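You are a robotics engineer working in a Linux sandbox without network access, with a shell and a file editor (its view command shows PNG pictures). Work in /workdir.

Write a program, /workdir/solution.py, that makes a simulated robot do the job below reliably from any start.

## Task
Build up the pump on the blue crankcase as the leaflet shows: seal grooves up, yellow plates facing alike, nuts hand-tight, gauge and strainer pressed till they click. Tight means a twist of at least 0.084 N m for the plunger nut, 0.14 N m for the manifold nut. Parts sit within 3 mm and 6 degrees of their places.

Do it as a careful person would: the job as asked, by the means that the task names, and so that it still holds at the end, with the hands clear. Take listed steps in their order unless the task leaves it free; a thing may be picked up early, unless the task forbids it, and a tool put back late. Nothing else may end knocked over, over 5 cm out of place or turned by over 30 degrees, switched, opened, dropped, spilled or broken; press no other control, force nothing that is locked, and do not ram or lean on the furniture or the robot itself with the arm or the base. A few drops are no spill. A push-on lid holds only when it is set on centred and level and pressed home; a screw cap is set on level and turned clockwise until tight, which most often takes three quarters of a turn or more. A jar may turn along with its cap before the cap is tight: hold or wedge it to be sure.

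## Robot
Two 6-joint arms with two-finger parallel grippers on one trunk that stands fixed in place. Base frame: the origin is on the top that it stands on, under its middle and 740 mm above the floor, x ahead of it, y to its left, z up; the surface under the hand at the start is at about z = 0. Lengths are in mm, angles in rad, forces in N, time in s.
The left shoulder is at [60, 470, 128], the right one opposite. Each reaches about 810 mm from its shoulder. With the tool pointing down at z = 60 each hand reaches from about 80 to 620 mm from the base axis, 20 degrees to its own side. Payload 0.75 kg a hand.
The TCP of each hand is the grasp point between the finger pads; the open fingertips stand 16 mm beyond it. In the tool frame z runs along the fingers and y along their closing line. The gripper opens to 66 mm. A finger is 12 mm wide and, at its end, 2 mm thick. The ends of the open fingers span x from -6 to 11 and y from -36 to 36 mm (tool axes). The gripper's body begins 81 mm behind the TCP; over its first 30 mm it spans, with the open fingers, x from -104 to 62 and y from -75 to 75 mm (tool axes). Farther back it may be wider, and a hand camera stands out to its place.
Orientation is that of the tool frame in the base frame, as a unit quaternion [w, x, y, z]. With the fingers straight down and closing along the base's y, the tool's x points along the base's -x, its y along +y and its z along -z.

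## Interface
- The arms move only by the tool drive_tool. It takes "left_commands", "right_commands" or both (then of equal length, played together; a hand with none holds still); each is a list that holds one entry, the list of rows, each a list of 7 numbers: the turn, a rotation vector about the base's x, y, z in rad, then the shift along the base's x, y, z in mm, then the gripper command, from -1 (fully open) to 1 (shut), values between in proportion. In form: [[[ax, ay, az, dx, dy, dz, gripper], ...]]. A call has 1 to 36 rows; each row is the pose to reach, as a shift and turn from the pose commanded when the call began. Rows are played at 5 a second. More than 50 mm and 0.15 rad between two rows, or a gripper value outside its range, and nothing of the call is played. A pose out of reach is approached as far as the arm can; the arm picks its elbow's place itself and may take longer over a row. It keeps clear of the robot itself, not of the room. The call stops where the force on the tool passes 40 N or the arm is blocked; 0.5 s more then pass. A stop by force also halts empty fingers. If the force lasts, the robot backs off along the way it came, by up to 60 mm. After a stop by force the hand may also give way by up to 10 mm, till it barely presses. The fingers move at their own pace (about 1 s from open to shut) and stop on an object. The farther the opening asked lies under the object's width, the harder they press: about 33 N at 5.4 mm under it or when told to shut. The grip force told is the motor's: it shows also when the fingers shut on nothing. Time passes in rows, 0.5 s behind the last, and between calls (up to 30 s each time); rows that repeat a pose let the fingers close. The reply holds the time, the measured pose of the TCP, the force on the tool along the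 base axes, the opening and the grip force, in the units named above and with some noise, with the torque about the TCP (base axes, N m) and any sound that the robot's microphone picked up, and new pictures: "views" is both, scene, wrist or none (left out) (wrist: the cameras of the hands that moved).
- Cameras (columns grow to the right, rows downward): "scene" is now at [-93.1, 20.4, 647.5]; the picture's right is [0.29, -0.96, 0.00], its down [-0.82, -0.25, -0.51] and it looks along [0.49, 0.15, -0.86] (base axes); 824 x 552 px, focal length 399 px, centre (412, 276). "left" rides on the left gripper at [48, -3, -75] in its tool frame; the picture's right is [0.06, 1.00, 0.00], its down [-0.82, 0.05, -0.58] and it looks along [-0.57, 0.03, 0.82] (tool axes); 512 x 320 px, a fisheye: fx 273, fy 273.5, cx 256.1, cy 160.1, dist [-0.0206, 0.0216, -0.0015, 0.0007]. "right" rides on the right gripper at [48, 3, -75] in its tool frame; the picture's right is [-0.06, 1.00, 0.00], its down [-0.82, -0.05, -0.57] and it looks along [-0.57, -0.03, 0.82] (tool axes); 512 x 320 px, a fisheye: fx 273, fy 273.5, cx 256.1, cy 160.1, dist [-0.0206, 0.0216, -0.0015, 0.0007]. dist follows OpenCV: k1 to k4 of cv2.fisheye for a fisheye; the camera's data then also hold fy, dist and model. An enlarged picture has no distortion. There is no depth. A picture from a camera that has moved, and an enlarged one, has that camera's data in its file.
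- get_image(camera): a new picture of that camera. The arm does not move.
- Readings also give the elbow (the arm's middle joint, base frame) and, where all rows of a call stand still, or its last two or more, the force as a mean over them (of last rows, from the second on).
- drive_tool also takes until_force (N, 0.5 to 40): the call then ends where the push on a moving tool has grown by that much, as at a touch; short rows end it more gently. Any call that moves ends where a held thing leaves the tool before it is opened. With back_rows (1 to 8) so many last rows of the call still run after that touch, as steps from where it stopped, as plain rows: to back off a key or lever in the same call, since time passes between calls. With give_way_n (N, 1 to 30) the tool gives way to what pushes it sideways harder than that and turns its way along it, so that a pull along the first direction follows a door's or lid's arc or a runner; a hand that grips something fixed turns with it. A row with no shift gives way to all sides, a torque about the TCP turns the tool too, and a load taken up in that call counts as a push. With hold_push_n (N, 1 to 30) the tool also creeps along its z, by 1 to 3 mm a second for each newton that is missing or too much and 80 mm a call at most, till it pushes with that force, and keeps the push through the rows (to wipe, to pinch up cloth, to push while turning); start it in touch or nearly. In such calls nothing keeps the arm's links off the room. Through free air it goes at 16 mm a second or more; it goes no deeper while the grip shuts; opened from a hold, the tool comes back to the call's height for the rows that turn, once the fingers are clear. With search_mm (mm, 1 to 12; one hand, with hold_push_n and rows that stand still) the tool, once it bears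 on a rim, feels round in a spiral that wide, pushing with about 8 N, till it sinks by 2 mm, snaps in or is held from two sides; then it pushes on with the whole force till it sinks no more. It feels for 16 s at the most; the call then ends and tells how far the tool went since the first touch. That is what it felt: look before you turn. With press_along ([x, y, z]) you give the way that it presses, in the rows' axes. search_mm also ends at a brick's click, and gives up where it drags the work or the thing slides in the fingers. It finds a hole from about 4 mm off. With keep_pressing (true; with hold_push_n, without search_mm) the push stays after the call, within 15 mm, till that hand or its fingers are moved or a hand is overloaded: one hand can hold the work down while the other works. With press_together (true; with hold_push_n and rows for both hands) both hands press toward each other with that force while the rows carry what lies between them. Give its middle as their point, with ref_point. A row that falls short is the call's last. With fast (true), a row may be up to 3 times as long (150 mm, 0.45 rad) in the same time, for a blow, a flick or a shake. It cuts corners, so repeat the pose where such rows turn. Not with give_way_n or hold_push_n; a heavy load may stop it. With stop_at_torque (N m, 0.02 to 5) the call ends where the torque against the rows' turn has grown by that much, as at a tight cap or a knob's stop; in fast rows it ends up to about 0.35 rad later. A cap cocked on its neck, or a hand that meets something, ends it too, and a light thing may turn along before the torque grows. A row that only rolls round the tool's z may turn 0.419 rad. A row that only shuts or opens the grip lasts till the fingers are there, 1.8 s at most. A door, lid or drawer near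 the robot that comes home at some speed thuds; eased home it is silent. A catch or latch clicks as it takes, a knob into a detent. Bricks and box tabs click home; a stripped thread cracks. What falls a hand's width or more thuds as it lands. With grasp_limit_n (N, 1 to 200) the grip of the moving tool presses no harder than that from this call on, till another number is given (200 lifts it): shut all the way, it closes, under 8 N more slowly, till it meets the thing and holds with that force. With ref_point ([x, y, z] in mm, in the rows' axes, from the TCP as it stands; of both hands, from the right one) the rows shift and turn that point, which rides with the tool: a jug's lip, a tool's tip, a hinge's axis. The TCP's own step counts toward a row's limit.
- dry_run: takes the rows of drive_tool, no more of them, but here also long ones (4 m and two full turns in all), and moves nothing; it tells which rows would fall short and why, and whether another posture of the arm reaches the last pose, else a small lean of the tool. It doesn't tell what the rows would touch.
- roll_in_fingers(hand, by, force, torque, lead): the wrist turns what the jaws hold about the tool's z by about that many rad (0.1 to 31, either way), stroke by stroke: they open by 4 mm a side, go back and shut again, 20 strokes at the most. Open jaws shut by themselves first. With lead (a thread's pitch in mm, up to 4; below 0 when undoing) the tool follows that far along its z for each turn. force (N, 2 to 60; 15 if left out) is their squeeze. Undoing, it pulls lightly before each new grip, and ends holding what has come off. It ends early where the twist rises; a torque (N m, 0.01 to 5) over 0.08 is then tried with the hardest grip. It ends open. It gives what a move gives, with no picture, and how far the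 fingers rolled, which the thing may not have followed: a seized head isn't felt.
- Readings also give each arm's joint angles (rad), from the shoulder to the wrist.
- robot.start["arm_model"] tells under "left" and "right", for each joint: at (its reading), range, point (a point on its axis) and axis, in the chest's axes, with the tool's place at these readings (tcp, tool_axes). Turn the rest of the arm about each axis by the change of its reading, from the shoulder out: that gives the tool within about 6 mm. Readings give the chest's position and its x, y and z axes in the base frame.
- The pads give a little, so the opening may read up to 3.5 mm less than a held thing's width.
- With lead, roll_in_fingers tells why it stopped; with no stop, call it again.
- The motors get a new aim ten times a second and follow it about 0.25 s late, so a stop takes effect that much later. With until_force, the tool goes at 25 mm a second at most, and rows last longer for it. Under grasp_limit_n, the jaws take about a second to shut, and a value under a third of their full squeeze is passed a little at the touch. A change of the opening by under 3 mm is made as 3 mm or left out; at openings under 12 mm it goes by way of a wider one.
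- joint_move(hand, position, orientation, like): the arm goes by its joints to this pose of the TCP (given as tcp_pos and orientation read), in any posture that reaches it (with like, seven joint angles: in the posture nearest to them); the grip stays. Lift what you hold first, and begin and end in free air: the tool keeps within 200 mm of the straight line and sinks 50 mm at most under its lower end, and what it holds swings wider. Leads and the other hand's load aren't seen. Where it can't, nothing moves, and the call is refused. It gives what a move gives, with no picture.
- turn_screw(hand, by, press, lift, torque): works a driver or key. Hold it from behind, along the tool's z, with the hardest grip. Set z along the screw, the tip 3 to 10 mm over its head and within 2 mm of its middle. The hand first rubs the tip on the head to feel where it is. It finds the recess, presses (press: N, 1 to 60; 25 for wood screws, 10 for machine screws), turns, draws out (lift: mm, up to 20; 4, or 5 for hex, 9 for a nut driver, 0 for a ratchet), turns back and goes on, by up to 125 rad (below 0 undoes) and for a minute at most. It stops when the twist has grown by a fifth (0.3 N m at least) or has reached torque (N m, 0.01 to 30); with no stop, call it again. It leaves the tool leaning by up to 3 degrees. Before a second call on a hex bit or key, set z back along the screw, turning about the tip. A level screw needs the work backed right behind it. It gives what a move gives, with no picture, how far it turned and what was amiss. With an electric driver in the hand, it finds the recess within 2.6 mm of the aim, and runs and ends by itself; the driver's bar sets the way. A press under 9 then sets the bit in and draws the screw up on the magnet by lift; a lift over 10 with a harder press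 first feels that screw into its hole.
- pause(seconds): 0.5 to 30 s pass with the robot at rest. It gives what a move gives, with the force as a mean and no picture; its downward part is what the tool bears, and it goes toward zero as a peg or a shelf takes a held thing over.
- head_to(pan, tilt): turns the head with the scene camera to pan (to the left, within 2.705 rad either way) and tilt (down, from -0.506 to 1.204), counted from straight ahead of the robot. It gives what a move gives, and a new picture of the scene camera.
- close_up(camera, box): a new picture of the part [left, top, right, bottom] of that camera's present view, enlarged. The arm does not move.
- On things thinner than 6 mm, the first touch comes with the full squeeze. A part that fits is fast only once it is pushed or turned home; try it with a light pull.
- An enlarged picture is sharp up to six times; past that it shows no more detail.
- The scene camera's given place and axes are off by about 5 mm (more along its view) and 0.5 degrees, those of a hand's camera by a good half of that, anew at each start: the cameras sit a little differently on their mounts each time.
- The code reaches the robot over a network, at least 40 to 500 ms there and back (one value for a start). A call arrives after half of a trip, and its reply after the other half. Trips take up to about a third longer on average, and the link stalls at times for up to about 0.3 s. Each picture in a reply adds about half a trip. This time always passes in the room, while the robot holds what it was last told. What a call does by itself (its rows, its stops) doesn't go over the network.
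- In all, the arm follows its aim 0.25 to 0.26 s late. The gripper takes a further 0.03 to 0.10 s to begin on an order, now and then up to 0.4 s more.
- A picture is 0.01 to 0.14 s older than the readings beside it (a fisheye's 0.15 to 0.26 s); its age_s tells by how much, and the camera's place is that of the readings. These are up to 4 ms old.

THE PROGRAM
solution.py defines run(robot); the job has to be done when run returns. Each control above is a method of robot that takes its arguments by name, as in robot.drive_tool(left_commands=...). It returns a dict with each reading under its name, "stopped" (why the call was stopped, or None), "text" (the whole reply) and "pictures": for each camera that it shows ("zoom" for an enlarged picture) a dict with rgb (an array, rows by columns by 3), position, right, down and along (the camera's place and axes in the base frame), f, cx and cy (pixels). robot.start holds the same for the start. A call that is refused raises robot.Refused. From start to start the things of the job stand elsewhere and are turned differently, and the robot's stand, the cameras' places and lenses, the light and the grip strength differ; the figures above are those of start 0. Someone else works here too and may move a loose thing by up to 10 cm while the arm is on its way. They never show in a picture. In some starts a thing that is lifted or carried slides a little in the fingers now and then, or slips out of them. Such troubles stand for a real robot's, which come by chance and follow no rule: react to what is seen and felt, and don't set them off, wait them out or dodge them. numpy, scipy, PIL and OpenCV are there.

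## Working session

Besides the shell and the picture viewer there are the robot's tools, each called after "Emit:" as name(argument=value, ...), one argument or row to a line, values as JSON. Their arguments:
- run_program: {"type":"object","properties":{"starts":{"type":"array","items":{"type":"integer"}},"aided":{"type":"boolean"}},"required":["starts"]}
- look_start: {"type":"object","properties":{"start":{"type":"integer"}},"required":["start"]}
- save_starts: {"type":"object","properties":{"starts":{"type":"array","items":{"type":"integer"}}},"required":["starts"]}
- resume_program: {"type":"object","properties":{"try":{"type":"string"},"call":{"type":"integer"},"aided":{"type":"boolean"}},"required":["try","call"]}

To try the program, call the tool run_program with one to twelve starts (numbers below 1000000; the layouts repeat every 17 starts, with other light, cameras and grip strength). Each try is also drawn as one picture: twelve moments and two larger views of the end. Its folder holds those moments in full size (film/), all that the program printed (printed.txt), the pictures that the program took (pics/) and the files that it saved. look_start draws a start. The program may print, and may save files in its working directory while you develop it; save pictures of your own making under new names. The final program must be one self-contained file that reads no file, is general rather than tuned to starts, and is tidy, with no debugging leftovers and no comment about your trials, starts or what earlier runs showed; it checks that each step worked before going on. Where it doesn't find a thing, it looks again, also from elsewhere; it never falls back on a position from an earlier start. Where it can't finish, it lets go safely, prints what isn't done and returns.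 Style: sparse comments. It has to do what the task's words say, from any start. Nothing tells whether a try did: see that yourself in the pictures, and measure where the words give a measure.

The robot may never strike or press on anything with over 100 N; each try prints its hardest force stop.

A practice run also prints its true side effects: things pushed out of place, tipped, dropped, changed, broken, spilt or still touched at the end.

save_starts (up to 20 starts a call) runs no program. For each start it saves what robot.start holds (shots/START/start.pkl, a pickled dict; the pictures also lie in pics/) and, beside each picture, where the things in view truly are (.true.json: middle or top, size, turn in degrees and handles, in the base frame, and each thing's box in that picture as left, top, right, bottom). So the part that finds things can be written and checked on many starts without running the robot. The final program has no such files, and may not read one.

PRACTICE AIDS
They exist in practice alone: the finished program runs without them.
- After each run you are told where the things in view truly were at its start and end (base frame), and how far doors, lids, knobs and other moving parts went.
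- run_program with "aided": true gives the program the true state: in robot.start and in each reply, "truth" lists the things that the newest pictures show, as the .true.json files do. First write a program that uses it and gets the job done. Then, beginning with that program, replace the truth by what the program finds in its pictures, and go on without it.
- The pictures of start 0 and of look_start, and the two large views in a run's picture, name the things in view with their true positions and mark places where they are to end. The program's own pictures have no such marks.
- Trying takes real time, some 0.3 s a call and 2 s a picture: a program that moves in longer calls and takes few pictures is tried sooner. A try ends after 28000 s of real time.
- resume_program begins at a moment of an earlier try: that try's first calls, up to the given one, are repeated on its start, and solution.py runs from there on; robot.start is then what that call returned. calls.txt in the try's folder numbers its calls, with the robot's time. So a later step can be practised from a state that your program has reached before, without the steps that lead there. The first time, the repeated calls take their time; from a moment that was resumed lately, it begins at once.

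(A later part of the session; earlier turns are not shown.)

View /workdir/tmp/o.png

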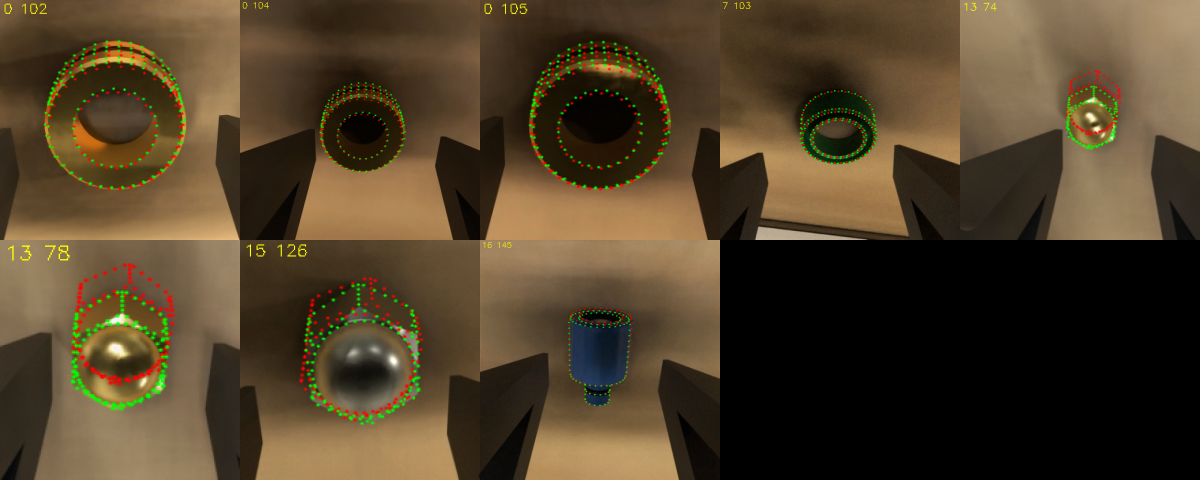

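```bash
cd /workdir; wc -l dev/*.py; cat dev/p1_core.py dev/p2_parts.py
```

```text
    11 dev/build.py
    53 dev/dbg.py
    11 dev/e1.py
    22 dev/e2.py
    29 dev/e3.py
    14 dev/e4.py
    20 dev/e5.py
    71 dev/lib0.py
    84 dev/off.py
   396 dev/p1_core.py
   133 dev/p2_parts.py
   377 dev/p3_arm.py
   139 dev/p4_bench.py
    94 dev/p4b_spot.py
   224 dev/p5_job.py
   264 dev/p6_handle.py
   216 dev/p7_run.py
    87 dev/p8_main.py
    51 dev/vis0.py
    52 dev/x1.py
    31 dev/x2.py
    42 dev/x3.py
    34 dev/x4.py
    13 dev/x5.py
    12 dev/x6.py
    45 dev/xb.py
  2525 total
"""Builds the plunger pump on the blue crankcase. Lengths in mm, angles in rad."""
import itertools

import cv2
import numpy as np
from scipy.spatial.transform import Rotation

UP = np.array([0.0, 0.0, 1.0])


class Trouble(Exception):
    """A step did not work."""


# ---------------------------------------------------------------- frames

def vec(*values):
    return np.array(values, float)


def norm(v):
    return float(np.linalg.norm(v))


def unit(v):
    return v / (norm(v) + 1e-18)


def wrap(angle, period=2 * np.pi):
    return (angle + period / 2) % period - period / 2


def rot_x(a):
    return np.array([[1, 0, 0], [0, np.cos(a), -np.sin(a)], [0, np.sin(a), np.cos(a)]])


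def rot_y(a):
    return np.array([[np.cos(a), 0, np.sin(a)], [0, 1, 0], [-np.sin(a), 0, np.cos(a)]])


def rot_z(a):
    return np.array([[np.cos(a), -np.sin(a), 0], [np.sin(a), np.cos(a), 0], [0, 0, 1]])


def turn(w):
    return cv2.Rodrigues(np.array(w, float))[0]


def turn_of(R):
    axis, cosine = vec(R[2, 1] - R[1, 2], R[0, 2] - R[2, 0], R[1, 0] - R[0, 1]) / 2, (np.trace(R) - 1) / 2
    return unit(axis) * np.arctan2(norm(axis), cosine) if cosine > -0.9 else Rotation.from_matrix(R).as_rotvec()


def turn_onto(a, b):
    """The least rotation that takes direction a to direction b."""
    axis = np.cross(a, b)
    return turn(unit(axis) * np.arctan2(norm(axis), a @ b))


def frame(p=(0, 0, 0), R=np.eye(3)):
    T = np.eye(4)
    T[:3, :3], T[:3, 3] = R, p
    return T


def inv(T):
    return frame(-T[:3, :3].T @ T[:3, 3], T[:3, :3].T)


def carry(T, points):
    return np.asarray(points, float) @ T[:3, :3].T + T[:3, 3]


def shifted(T, by):
    return frame(T[:3, 3] + by, T[:3, :3])


def spun(pose, angles):
    return [pose @ frame(R=rot_z(angle)) for angle in angles]


def nudge(x):
    return frame(x[:3], turn(x[3:]))


def nudge_of(T):
    return np.r_[T[:3, 3], turn_of(T[:3, :3])]


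def yaw_of(T):
    return float(np.arctan2(T[1, 0], T[0, 0]))


def tilt_of(T):
    return float(np.arccos(np.clip(T[2, 2], -1, 1)))


def facing(yaw, pitch=0.0, roll=0.0):
    """Tool axes with the fingers down and the camera looking along yaw; pitch lowers the camera's side."""
    return rot_z(yaw) @ np.diag([-1.0, 1.0, -1.0]) @ rot_y(-pitch) @ rot_x(roll)


# ---------------------------------------------------------------- shapes

class Shape:
    """Edges to look for, and the solids that may hide them."""

    def __init__(self):
        self.points, self.tangents = np.zeros((0, 3)), np.zeros((0, 3))
        self.posts, self.blocks, self.domes = [], [], []

    def add(self, points, tangents):
        self.points, self.tangents = np.vstack([self.points, points]), np.vstack([self.tangents, tangents])
        return self

    def ring(self, r, z, at=(0, 0), count=36):
        a = (np.arange(count) + 0.5) * 2 * np.pi / count
        c, s = np.cos(a), np.sin(a)
        return self.add(np.c_[at[0] + r * c, at[1] + r * s, z + 0 * a], np.c_[-s, c, 0 * a])

    def line(self, a, b, gap=4.0):
        a, b = np.array(a, float), np.array(b, float)
        count = max(2, round(norm(b - a) / gap))
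        t = (np.arange(count)[:, None] + 0.5) / count
        return self.add(a + (b - a) * t, np.tile(unit(b - a), (count, 1)))

    def outline(self, half_x, half_y, z, corner, gap=4.0):
        for s in (-1, 1):
            self.line((s * half_x, corner - half_y, z), (s * half_x, half_y - corner, z), gap)
            self.line((corner - half_x, s * half_y, z), (half_x - corner, s * half_y, z), gap)
        return self

    def post(self, r, z0, z1, at=(0, 0), sides=0):
        """An upright cylinder; sides is the number of edge points on each flank."""
        self.posts.append((at[0], at[1], r, z0, z1, sides))
        return self

    def hexagon(self, across, z0, z1):
        """A prism with flats toward +y and -y."""
        corners = [across / np.sqrt(3) * vec(np.cos(a), np.sin(a), 0) for a in np.arange(7) * np.pi / 3]
        for a, b in zip(corners, corners[1:]):
            self.line(a + z0 * UP, b + z0 * UP, across / 9).line(a + z0 * UP, a + (z1 - 0.7) * UP, (z1 - z0) / 5)
            self.line(a + (z1 - 0.35) * UP, b + (z1 - 0.35) * UP, across / 9)
        return self.post(across / 2, z0, z1 - 0.5)

    def dome(self, r, z, rise):
        self.domes.append((r, z, rise))
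        return self.post(0.85 * r, z, z + 0.5 * rise).post(0.5 * r, z, z + 0.85 * rise)

    def block(self, low, high):
        self.blocks.append((np.array(low, float), np.array(high, float)))
        return self

    def join(self, other, at=(0, 0, 0), edges=True):
        if edges:
            self.add(other.points + at, other.tangents)
        for x, y, r, z0, z1, sides in other.posts:
            self.post(r, z0 + at[2], z1 + at[2], (x + at[0], y + at[1]), sides * edges)
        for low, high in other.blocks:
            self.block(low + at, high + at)
        return self

    def squashed(self, scale):
        """Pressed along y to this share of its width, and bulging along x."""
        shape, stretch = Shape(), vec(1.25 - 0.25 * scale, scale, 1)
        shape.posts = [(x, y, r * scale, *rest) for x, y, r, *rest in self.posts]
        return shape.add(self.points * stretch, self.tangents * stretch)

    def clearance(self, points):
        """The least level distance from the points to the posts that stand higher than they are."""
        return min(np.min(np.hypot(points[:, 0] - x, points[:, 1] - y) - r, where=points[:, 2] < z1, initial=np.inf)
                   for x, y, r, _, z1, _ in self.posts)

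    def hides(self, points, eye, slack=0.25):
        ray = eye - points + 1e-9
        hidden = np.zeros(len(points), bool)
        a = (ray[:, :2] ** 2).sum(1)
        for x, y, r, z0, z1, _ in self.posts:
            off = points[:, :2] - (x, y)
            b = (off * ray[:, :2]).sum(1)
            d = b * b - a * ((off ** 2).sum(1) - (r - slack) ** 2)
            root = np.sqrt(np.maximum(d, 0))
            t0, t1 = (z0 + slack - points[:, 2]) / ray[:, 2], (z1 - slack - points[:, 2]) / ray[:, 2]
            enter = np.maximum(np.maximum((-b - root) / a, np.minimum(t0, t1)), 0)
            hidden |= (d > 0) & (np.minimum(np.minimum((root - b) / a, np.maximum(t0, t1)), 1) > enter)
        for low, high in self.blocks:
            t0, t1 = (low + slack - points) / ray, (high - slack - points) / ray
            hidden |= np.minimum(np.maximum(t0, t1).min(1), 1) > np.maximum(np.minimum(t0, t1).max(1), 0)
        return hidden

    def edges(self, eye):
        points, tangents = [self.points], [self.tangents]
        for x, y, r, z0, z1, sides in self.posts:
            away = np.hypot(eye[0] - x, eye[1] - y)
            if sides and away > 1.5 * r:
                for s in (-1, 1):
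                    a = np.arctan2(eye[1] - y, eye[0] - x) + s * np.arccos(r / away)
                    z = z0 + (z1 - z0) * (np.arange(sides) + 0.5) / sides
                    points.append(np.c_[x + r * np.cos(a) + 0 * z, y + r * np.sin(a) + 0 * z, z])
                    tangents.append(np.tile(UP, (sides, 1)))
        for r, z, rise in self.domes:
            way = unit((eye - z * UP) / (r, r, rise))
            side = unit(np.cross(way, UP))
            a = np.linspace(0.25, np.pi - 0.25, 14)[:, None]
            points.append((np.cos(a) * side + np.sin(a) * np.cross(side, way)) * (r, r, rise) + z * UP)
            tangents.append((np.cos(a) * np.cross(side, way) - np.sin(a) * side) * (r, r, rise))
        points, tangents = np.vstack(points), np.vstack(tangents)
        seen = ~self.hides(points, eye)
        return points[seen], tangents[seen]


def solids(shape, pose):
    """For each solid of a shape, the corners of its foot and of its top."""
    circle = np.c_[np.cos(np.arange(16) * np.pi / 8), np.sin(np.arange(16) * np.pi / 8)]
    outlines = [(circle * r + (x, y), z0, z1) for x, y, r, z0, z1, _ in shape.posts]
    outlines += [(np.array([(a[0], b[1]) for a in (low, high) for b in (low, high)]), low[2], high[2])
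                 for low, high in shape.blocks]
    return [carry(pose, [(x, y, z) for x, y in outline for z in (z0, z1)]) for outline, z0, z1 in outlines]


# ---------------------------------------------------------------- pictures

def picture_pose(picture):
    u, _, v = np.linalg.svd(np.array([picture["right"], picture["down"], picture["along"]], float).T)
    return frame(picture["position"], u @ v)


def pick_up(image, uv):
    uv = np.atleast_2d(uv).astype(np.float32)
    flat = uv[None] if uv.ndim == 2 else uv
    out = cv2.remap(image, flat[..., 0], flat[..., 1], cv2.INTER_LINEAR, borderMode=cv2.BORDER_REPLICATE)
    return out[0] if uv.ndim == 2 else out


def direction_field(image, floor=0.02):
    """Per pixel, the doubled edge direction, of length near 1 on a clear edge."""
    gx, gy = cv2.Sobel(image, -1, 1, 0) / 8, cv2.Sobel(image, -1, 0, 1) / 8
    xx, xy, yy = (gx * gx).sum(2), (gx * gy).sum(2), (gy * gy).sum(2)
    scale = xx + yy + floor ** 2
    return (xx - yy) / scale, 2 * xy / scale


class Fit:
    def __init__(self, pose, information, share, count):
        self.pose, self.information, self.share, self.count = pose, information, share, count


class View:
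    """An undistorted picture and the pose of its camera."""

    def __init__(self, picture, pose=None, scale=1.0):
        self.rgb = cv2.resize(np.ascontiguousarray(picture["rgb"][..., :3]), None, fx=scale, fy=scale, interpolation=cv2.INTER_AREA)
        self.f, self.centre = scale * picture["f"], scale * vec(picture["cx"], picture["cy"]) - 0.5
        self.pose = picture_pose(picture) if pose is None else pose
        self.image = cv2.GaussianBlur(np.sqrt(self.rgb.astype(np.float32) / 255), (0, 0), 0.7)
        self.open = np.zeros(self.rgb.shape[:2], np.float32)
        self.open[3:-3, 3:-3] = 1
        self.fields = {}

    @property
    def eye(self):
        return self.pose[:3, 3]

    def pixels(self, local):
        return self.f * local[..., :2] / np.maximum(local[..., 2:], 1e-3) + self.centre

    def project(self, points):
        return self.pixels(carry(inv(self.pose), points))

    def onto(self, uv, z):
        ray = self.pose[:3, :3] @ np.r_[(np.asarray(uv) - self.centre) / self.f, 1]
        return self.eye + ray * (z - self.eye[2]) / ray[2]

    def shows(self, uv):
        return pick_up(self.open, uv) > 0.99

    def cover(self, points, margin=3):
        """Marks the hull of these points as hidden."""
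        uv = np.clip(self.project(points), -1e4, 1e4).astype(np.int32)
        hull = cv2.convexHull(uv)
        cv2.fillConvexPoly(self.open, hull, 0)
        cv2.polylines(self.open, [hull], True, 0, 2 * margin)
        self.fields = {}

    def from_above(self, image, low, size, z, cell):
        """The image as it falls on the plane z; rows run along y, columns along x."""
        K = np.array([[self.f, 0, self.centre[0]], [0, self.f, self.centre[1]], [0, 0, 1]])
        H = K @ inv(self.pose)[:3] @ np.array([[cell, 0, low[0]], [0, cell, low[1]], [0, 0, z], [0, 0, 1]])
        return cv2.warpPerspective(image, H, tuple(int(s) for s in size), flags=cv2.INTER_LINEAR | cv2.WARP_INVERSE_MAP)

    def tints(self, table=None):
        """Per pixel, how much redder, yellower and brighter than the wood it is; table marks where wood is expected."""
        log = np.log(cv2.GaussianBlur(self.image, (0, 0), 0.5) + 0.02)
        tints = np.dstack([log[..., 0] - log[..., 1], log[..., 1] - log[..., 2], log.mean(2)])
        sample = tints[::3, ::3][(self.open if table is None else table)[::3, ::3] > 0]
        warm = sample[(sample[:, 0] > 0.02) & (sample[:, 1] > 0.07) & (sample[:, 2] > -0.8)]
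        return self.without_tape(tints - np.median(warm if len(warm) > 50 else tints.reshape(-1, 3), axis=0))

    def without_tape(self, tints):
        """Makes long yellow strips look like wood. What touches them and is redder or greener stays."""
        green = tints[..., 0] < -0.2
        _, labels, boxes, _ = cv2.connectedComponentsWithStats(np.uint8((tints[..., 1] > 0.06) & ~green))
        scale, lengths = self.f / self.eye[2], np.hypot(boxes[:, 2], boxes[:, 3])
        for label in np.nonzero((lengths > 60 * scale) & (boxes[:, 4] < 22 * scale * lengths))[0]:
            strip = labels == label
            redder = tints[..., 0] > np.median(tints[strip, 0]) + 0.03
            tints[(cv2.dilate(np.uint8(strip), np.ones((3, 3))) > 0) & ~redder & ~green & bool(label)] = 0
        return tints

    def trace(self, shape, pose):
        """The shape's visible edge points, their pixels and the edge normals there."""
        to_camera = inv(self.pose) @ pose
        points, tangents = shape.edges(inv(to_camera)[:3, 3])
        uv = self.pixels(carry(to_camera, points))
        along = self.pixels(carry(to_camera, points + 0.01 * tangents)) - uv
        along /= np.linalg.norm(along, axis=1, keepdims=True) + 1e-12
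        return points, uv, np.c_[-along[:, 1], along[:, 0]]

    def search(self, shape, pose, radius, plane=None):
        """Slides the shape by up to radius mm, square to plane or to the view, to where its edges match best."""
        points, uv, normals = self.trace(shape, pose)
        depth = carry(inv(self.pose) @ pose, points)[:, 2].mean()
        shrink = 1.25 ** max(0, round(np.log(self.f / depth / 1.5) / np.log(1.25)))
        size = (np.array(self.rgb.shape[1::-1]) / shrink).astype(int)
        scale = size / np.array(self.rgb.shape[1::-1])
        r = int(radius * self.f / depth / shrink) + 1
        if shrink not in self.fields:
            small = cv2.GaussianBlur(cv2.resize(self.image, size, interpolation=cv2.INTER_AREA), (0, 0), 0.7)
            clear = cv2.resize(self.open, size, interpolation=cv2.INTER_AREA)
            self.fields[shrink] = [cv2.GaussianBlur(field, (0, 0), 0.8) * clear for field in direction_field(small)]
        fields = [cv2.copyMakeBorder(field, *[2 * r + 2] * 4, cv2.BORDER_CONSTANT) for field in self.fields[shrink]]
        votes = np.zeros((2 * r + 1, 2 * r + 1), np.float32)
        for (u, v), (x, y) in zip(np.round((uv + 0.5) * scale - 0.5).astype(int) + r + 2, normals):
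            if 0 <= u < fields[0].shape[1] - 2 * r and 0 <= v < fields[0].shape[0] - 2 * r:
                window = np.s_[v:v + 2 * r + 1, u:u + 2 * r + 1]
                votes += (x * x - y * y) * fields[0][window] + 2 * x * y * fields[1][window]
        row, column = np.unravel_index(votes.argmax(), votes.shape)
        slide = np.r_[(vec(column, row) - r) / scale * depth / self.f, 0]
        slide, sight = self.pose[:3, :3] @ slide, carry(pose, points).mean(0) - self.eye
        return shifted(pose, slide if plane is None else slide - (sight + slide) * (slide @ plane) / ((sight + slide) @ plane))

    def nearest_edges(self, uv, normals, reach):
        steps = np.arange(-reach - 1, reach + 1.01, 0.5)
        line = uv[:, None] + steps[None, :, None] * normals[:, None]
        across = normals[:, None, ::-1] * (1.5, -1.5)
        profile = sum(pick_up(self.image, line + k * across) for k in (-1, 0, 1)) / 3
        slope, steps = np.linalg.norm(profile[:, 2:] - profile[:, :-2], axis=2), steps[1:-1]
        peak = (slope[:, 1:-1] > slope[:, 2:]) & (slope[:, 1:-1] >= slope[:, :-2])
        merit = peak * np.minimum(slope[:, 1:-1], 0.07) * np.exp(-0.5 * (steps[1:-1] / (0.7 * reach)) ** 2)
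        k, i = np.arange(len(uv)), merit.argmax(1) + 1
        a, b, c = slope[k, i - 1], slope[k, i], slope[k, i + 1]
        offset = steps[i] + 0.25 * (a - c) / np.minimum(a - 2 * b + c, -1e-6)
        strength = np.clip((b - 0.012) / 0.03, 0, 1) * (merit.max(1) > 0)
        return np.where(strength > 0, offset, 0), strength

    def fit(self, shape, pose, spread, prior=None, reaches=(8, 5, 3, 2)):
        """Moves the pose till the shape's edges lie on the picture's; spread is the doubt about prior."""
        prior = pose if prior is None else prior
        stiffness = np.diag(1 / np.array(spread, float) ** 2)
        for reach in reaches:
            points, uv, normals = self.trace(shape, pose)
            keep = self.shows(uv) if len(uv) else []
            if np.sum(keep) < 6:
                return Fit(pose, np.zeros((6, 6)), 0.0, 0)
            points, uv, normals = points[keep], uv[keep], normals[keep]
            offset, strength = self.nearest_edges(uv, normals, reach)
            goal, soft = (uv * normals).sum(1) + offset, max(0.6, reach / 4)
            for step in range(5):
                to_camera = inv(self.pose) @ pose
                local = carry(to_camera, points)
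                miss = goal - (self.pixels(local) * normals).sum(1)
                pull = np.c_[normals, -(normals * local[:, :2]).sum(1) / local[:, 2]] * self.f / local[:, 2:]
                pull = pull @ to_camera[:3, :3]
                J = np.c_[pull, np.cross(points, pull)]
                weight = strength / (1 + (miss / (soft * max(1, 3 - step))) ** 2) / (2 * soft) ** 2
                information = J.T @ (J * weight[:, None])
                gradient = J.T @ (weight * miss) + stiffness @ nudge_of(inv(pose) @ prior)
                pose = pose @ nudge(np.linalg.solve(information + stiffness, gradient))
        matched = strength * (np.abs(miss) < 1.2)
        return Fit(pose, information, float(matched.mean()), float(matched.sum()))

    def best_fit(self, shape, poses, spread):
        fits = [self.fit(shape, pose, spread, reaches=(14, 10, 6, 4, 3, 2)) for pose in poses]
        return max(fits, key=lambda fit: fit.count)

    def locate(self, shape, pose, radius, spread, turns=(0,), enough=0.7, plane=None):
        """Search and fit, from the pose turned (about plane or the view) by each of turns till one fits well."""
        best = None
        for angle in turns:
            axis = unit(pose[:3, 3] - self.eye) if plane is None else plane
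            start = frame(pose[:3, 3], turn(angle * axis) @ pose[:3, :3])
            fit = self.fit(shape, self.search(shape, start, radius, plane), spread, reaches=(14, 10, 6, 4, 3, 2))
            best = fit if best is None or fit.count > best.count else best
            if best.share > enough:
                break
        return best


# ---------------------------------------------------------------- the pump

DECK, ROD_TOP, CROWN, STUD_TOP = 82.0, 121.4, 134.0, 146.3
RODS, STUDS = (-42.0, 0.0, 42.0), (-76.0, 76.0)


def crankcase_shape():
    """The bare crankcase: y along the row of rods, the yellow plate toward -x."""
    shape = Shape().outline(25.7, 89.6, DECK, 6).outline(50, 115, 8, 4, gap=6)
    shape.block((-25.5, -89, 0), (25.5, 89, DECK - 1.2)).block((-45, -80, 0), (45, 80, 60))
    shape.block((-10, -115, 27), (10, 0, 52)).block((-50, -115, 0), (50, 115, 8))
    for x in (-38, 38):
        shape.post(7, 8, 14, (x, -103)).post(7, 8, 14, (x, 103))
    for y in RODS:
        shape.ring(12.5, DECK, (0, y), 24).ring(3, ROD_TOP, (0, y), 10).post(3.9, DECK - 2, ROD_TOP - 2, (0, y), 8)
    for y in STUDS:
        shape.ring(3, STUD_TOP, (0, y), 10).post(3.85, DECK, STUD_TOP - 3, (0, y), 12)
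    return shape


def manifold_shape():
    """Lying along y as it sits on the pump: the red port toward -y."""
    shape = Shape().block((-19, -62, 0), (19, 62, 52)).block((-11.4, -76, 0), (11.4, 76, 52))
    shape.block((-22, -50, 28), (22, 50, 44))
    a = (np.arange(14) + 0.5) * np.pi / 14
    for s in (-1, 1):
        shape.ring(12.4, 52, (0, 21 * s), 28).ring(5.05, 52, (0, 21 * s), 16).ring(6.4, 52, (0, 21 * s), 16)
        shape.ring(4.4, 52, (0, 76 * s), 16).post(11.4, 0, 52, (0, 76 * s)).line((19.05 * s, -52, 52), (19.05 * s, 52, 52))
        shape.add(np.c_[11.4 * np.cos(a), s * (76 + 11.4 * np.sin(a)), 52 + 0 * a], np.c_[-np.sin(a), s * np.cos(a), 0 * a])
        for x in (-11.4, 11.4):
            shape.line((x, 65 * s, 52), (x, 76 * s, 52), 3)
    return shape


def turned(rings, *posts):
    shape = Shape()
    for r, z in rings:
        shape.ring(r, z, count=int(np.clip(3 * r, 12, 36)))
    for r, z0, z1, sides in posts:
        shape.post(r, z0, z1, sides=sides)
    return shape


def dome_nut(across, height, r, rise):
    return Shape().hexagon(across, 0, height).ring(r, height).dome(r, height, rise)


class Kind:
    """A sort of part. It is gripped across width at the height hold, with the force squeeze, by a hand that may lean."""

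    def __init__(self, name, colour, shape, width, height, hold, squeeze, lean=0.4, flats=0):
        self.name, self.colour, self.shape, self.width, self.height = name, colour, shape, width, height
        self.hold, self.squeeze, self.lean, self.flats = hold, squeeze, lean, flats
        self.size = max(height, 2 * np.abs(shape.points[:, :2]).max())
        self.hull = np.vstack([*solids(shape, np.eye(4)), shape.points[::3] * (1, 1, 0)])


OIL_SEAL = Kind("oil seal", "black", turned([(12, 8.54), (9.42, 9), (5.34, 9), (12, 0.6), (7.84, 8.3)], (12, 0, 8.4, 4)),
                24, 9, 6.2, 10)
PLUNGER = Kind("ceramic plunger", "white", turned([(8, 29), (7.2, 30), (4.23, 30), (8, 0.45)], (8, 0, 29, 10)), 16, 30, 19, 20)
PLUNGER_NUT = Kind("plunger nut", "brass", dome_nut(13, 9.3, 6.2, 3.2), 13, 12.6, 5.5, 27, lean=0, flats=6)
HOUSING = Kind("seal housing", "brass",
               turned([(14, 11.25), (13.32, 12), (8.35, 12), (14, 6.85), (14, 4), (14, 0.15)], (14, 0, 11.2, 4)), 28, 12, 6.5, 20)
WATER_SEAL = Kind("water seal", "green",
                  turned([(12, 8.7), (11.38, 9.3), (8.9, 9.25), (8.09, 9.25), (11.9, 0.7)], (12, 0, 8.4, 4)), 24, 9.3, 5.8, 2)
MANIFOLD = Kind("pump manifold", "steel", manifold_shape(), 40, 52, 34, 200, flats=2)
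CAP_NUT = Kind("manifold nut", "steel", dome_nut(19, 13.8, 8.9, 5.5), 19, 19.3, 6.5, 27, lean=0, flats=6)
GAUGE = Kind("gauge", "white", turned([(20, 44.5), (17.5, 45), (1.75, 43.5), (19, 26.4)], (19, 26.4, 42, 8), (20, 41, 44.4, 0),
                                      (4.9, 0, 26, 0)), 39, 45, 35, 30, lean=0.8)
STRAINER = Kind("strainer", "blue", turned([(10.7, 12), (10.5, 33.5), (7.5, 33.5), (4.9, 0.8), (4.9, 5.4)],
                                           (11, 12.6, 33, 10), (4.9, 0, 12.4, 6)), 22, 33.5, 23, 30, lean=0.8)
KINDS = (OIL_SEAL, PLUNGER, PLUNGER_NUT, HOUSING, WATER_SEAL, MANIFOLD, CAP_NUT, GAUGE, STRAINER)


LYING = rot_y(np.pi / 2) @ rot_z(np.pi)


class Part:
    """A loose part; the origin of its pose is the middle of its foot. It may stand in for another in a plan."""

    def __init__(self, kind, pose, merit=1.0, instead=None):
        self.kind, self.pose, self.merit, self.instead = kind, pose, merit, instead
        self.failed = []

    @property
    def middle(self):
        return carry(self.pose, UP * self.kind.height / 2)

    @property
    def posture(self):
        """1 upright, 0 on its side, -1 upside down."""
        return round(self.pose[2, 2])

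    def level_pose(self):
        """The pose made exactly upright or, for a part on its side, exactly level with its x up."""
        if self.posture:
            R = turn_onto(self.pose[:3, 2], self.posture * UP) @ self.pose[:3, :3]
        else:
            R = rot_z(np.arctan2(self.pose[1, 2], self.pose[0, 2])) @ LYING
        return frame(self.middle, R) @ frame(-UP * self.kind.height / 2)


class Seat:
    """A part's place on the pump: its foot at the height z, with the fingers above floor.

    On the way down the foot meets its rod or hole at the height entry, and is surely on once it is bite lower.
    Fingertips that stand span apart press on its top."""

    def __init__(self, kind, y, z, floor, entry, bite, span=0.0):
        self.kind, self.y, self.z, self.floor, self.entry, self.bite, self.span = kind, y, z, floor, entry, bite, span
        self.pose, self.way = frame((0, y, z)), entry - z


SEATS = (*(Seat(OIL_SEAL, y, DECK - 9, DECK, ROD_TOP, 6, 19) for y in RODS),
         *(Seat(PLUNGER, y, DECK + 1, DECK, ROD_TOP, 6, 11) for y in RODS),
         *(Seat(PLUNGER_NUT, y, DECK + 31, DECK + 31, ROD_TOP, 0.5) for y in RODS),
         *(Seat(HOUSING, y, DECK, DECK, 123, 17, 20) for y in RODS),
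         *(Seat(WATER_SEAL, y, DECK + 12, DECK + 12, 124, 7, 19) for y in RODS),
         Seat(MANIFOLD, 0, DECK, DECK, STUD_TOP, 8, 26),
         *(Seat(CAP_NUT, y, CROWN, CROWN, STUD_TOP, 3.5) for y in STUDS),
         Seat(STRAINER, 21, CROWN - 12, CROWN, CROWN, 3.5, 16),
         Seat(GAUGE, -21, CROWN - 13, CROWN, CROWN, 3.5, 26))


def unlike_wood(tints):
    red, yellow, bright = np.moveaxis(tints, -1, 0)
    return (np.abs(red) > 0.045) | (np.abs(yellow) > 0.075) | (bright < -0.42)


def blueness(image):
    return image[..., 2] - np.maximum(image[..., 0], image[..., 1] - 0.02)
```

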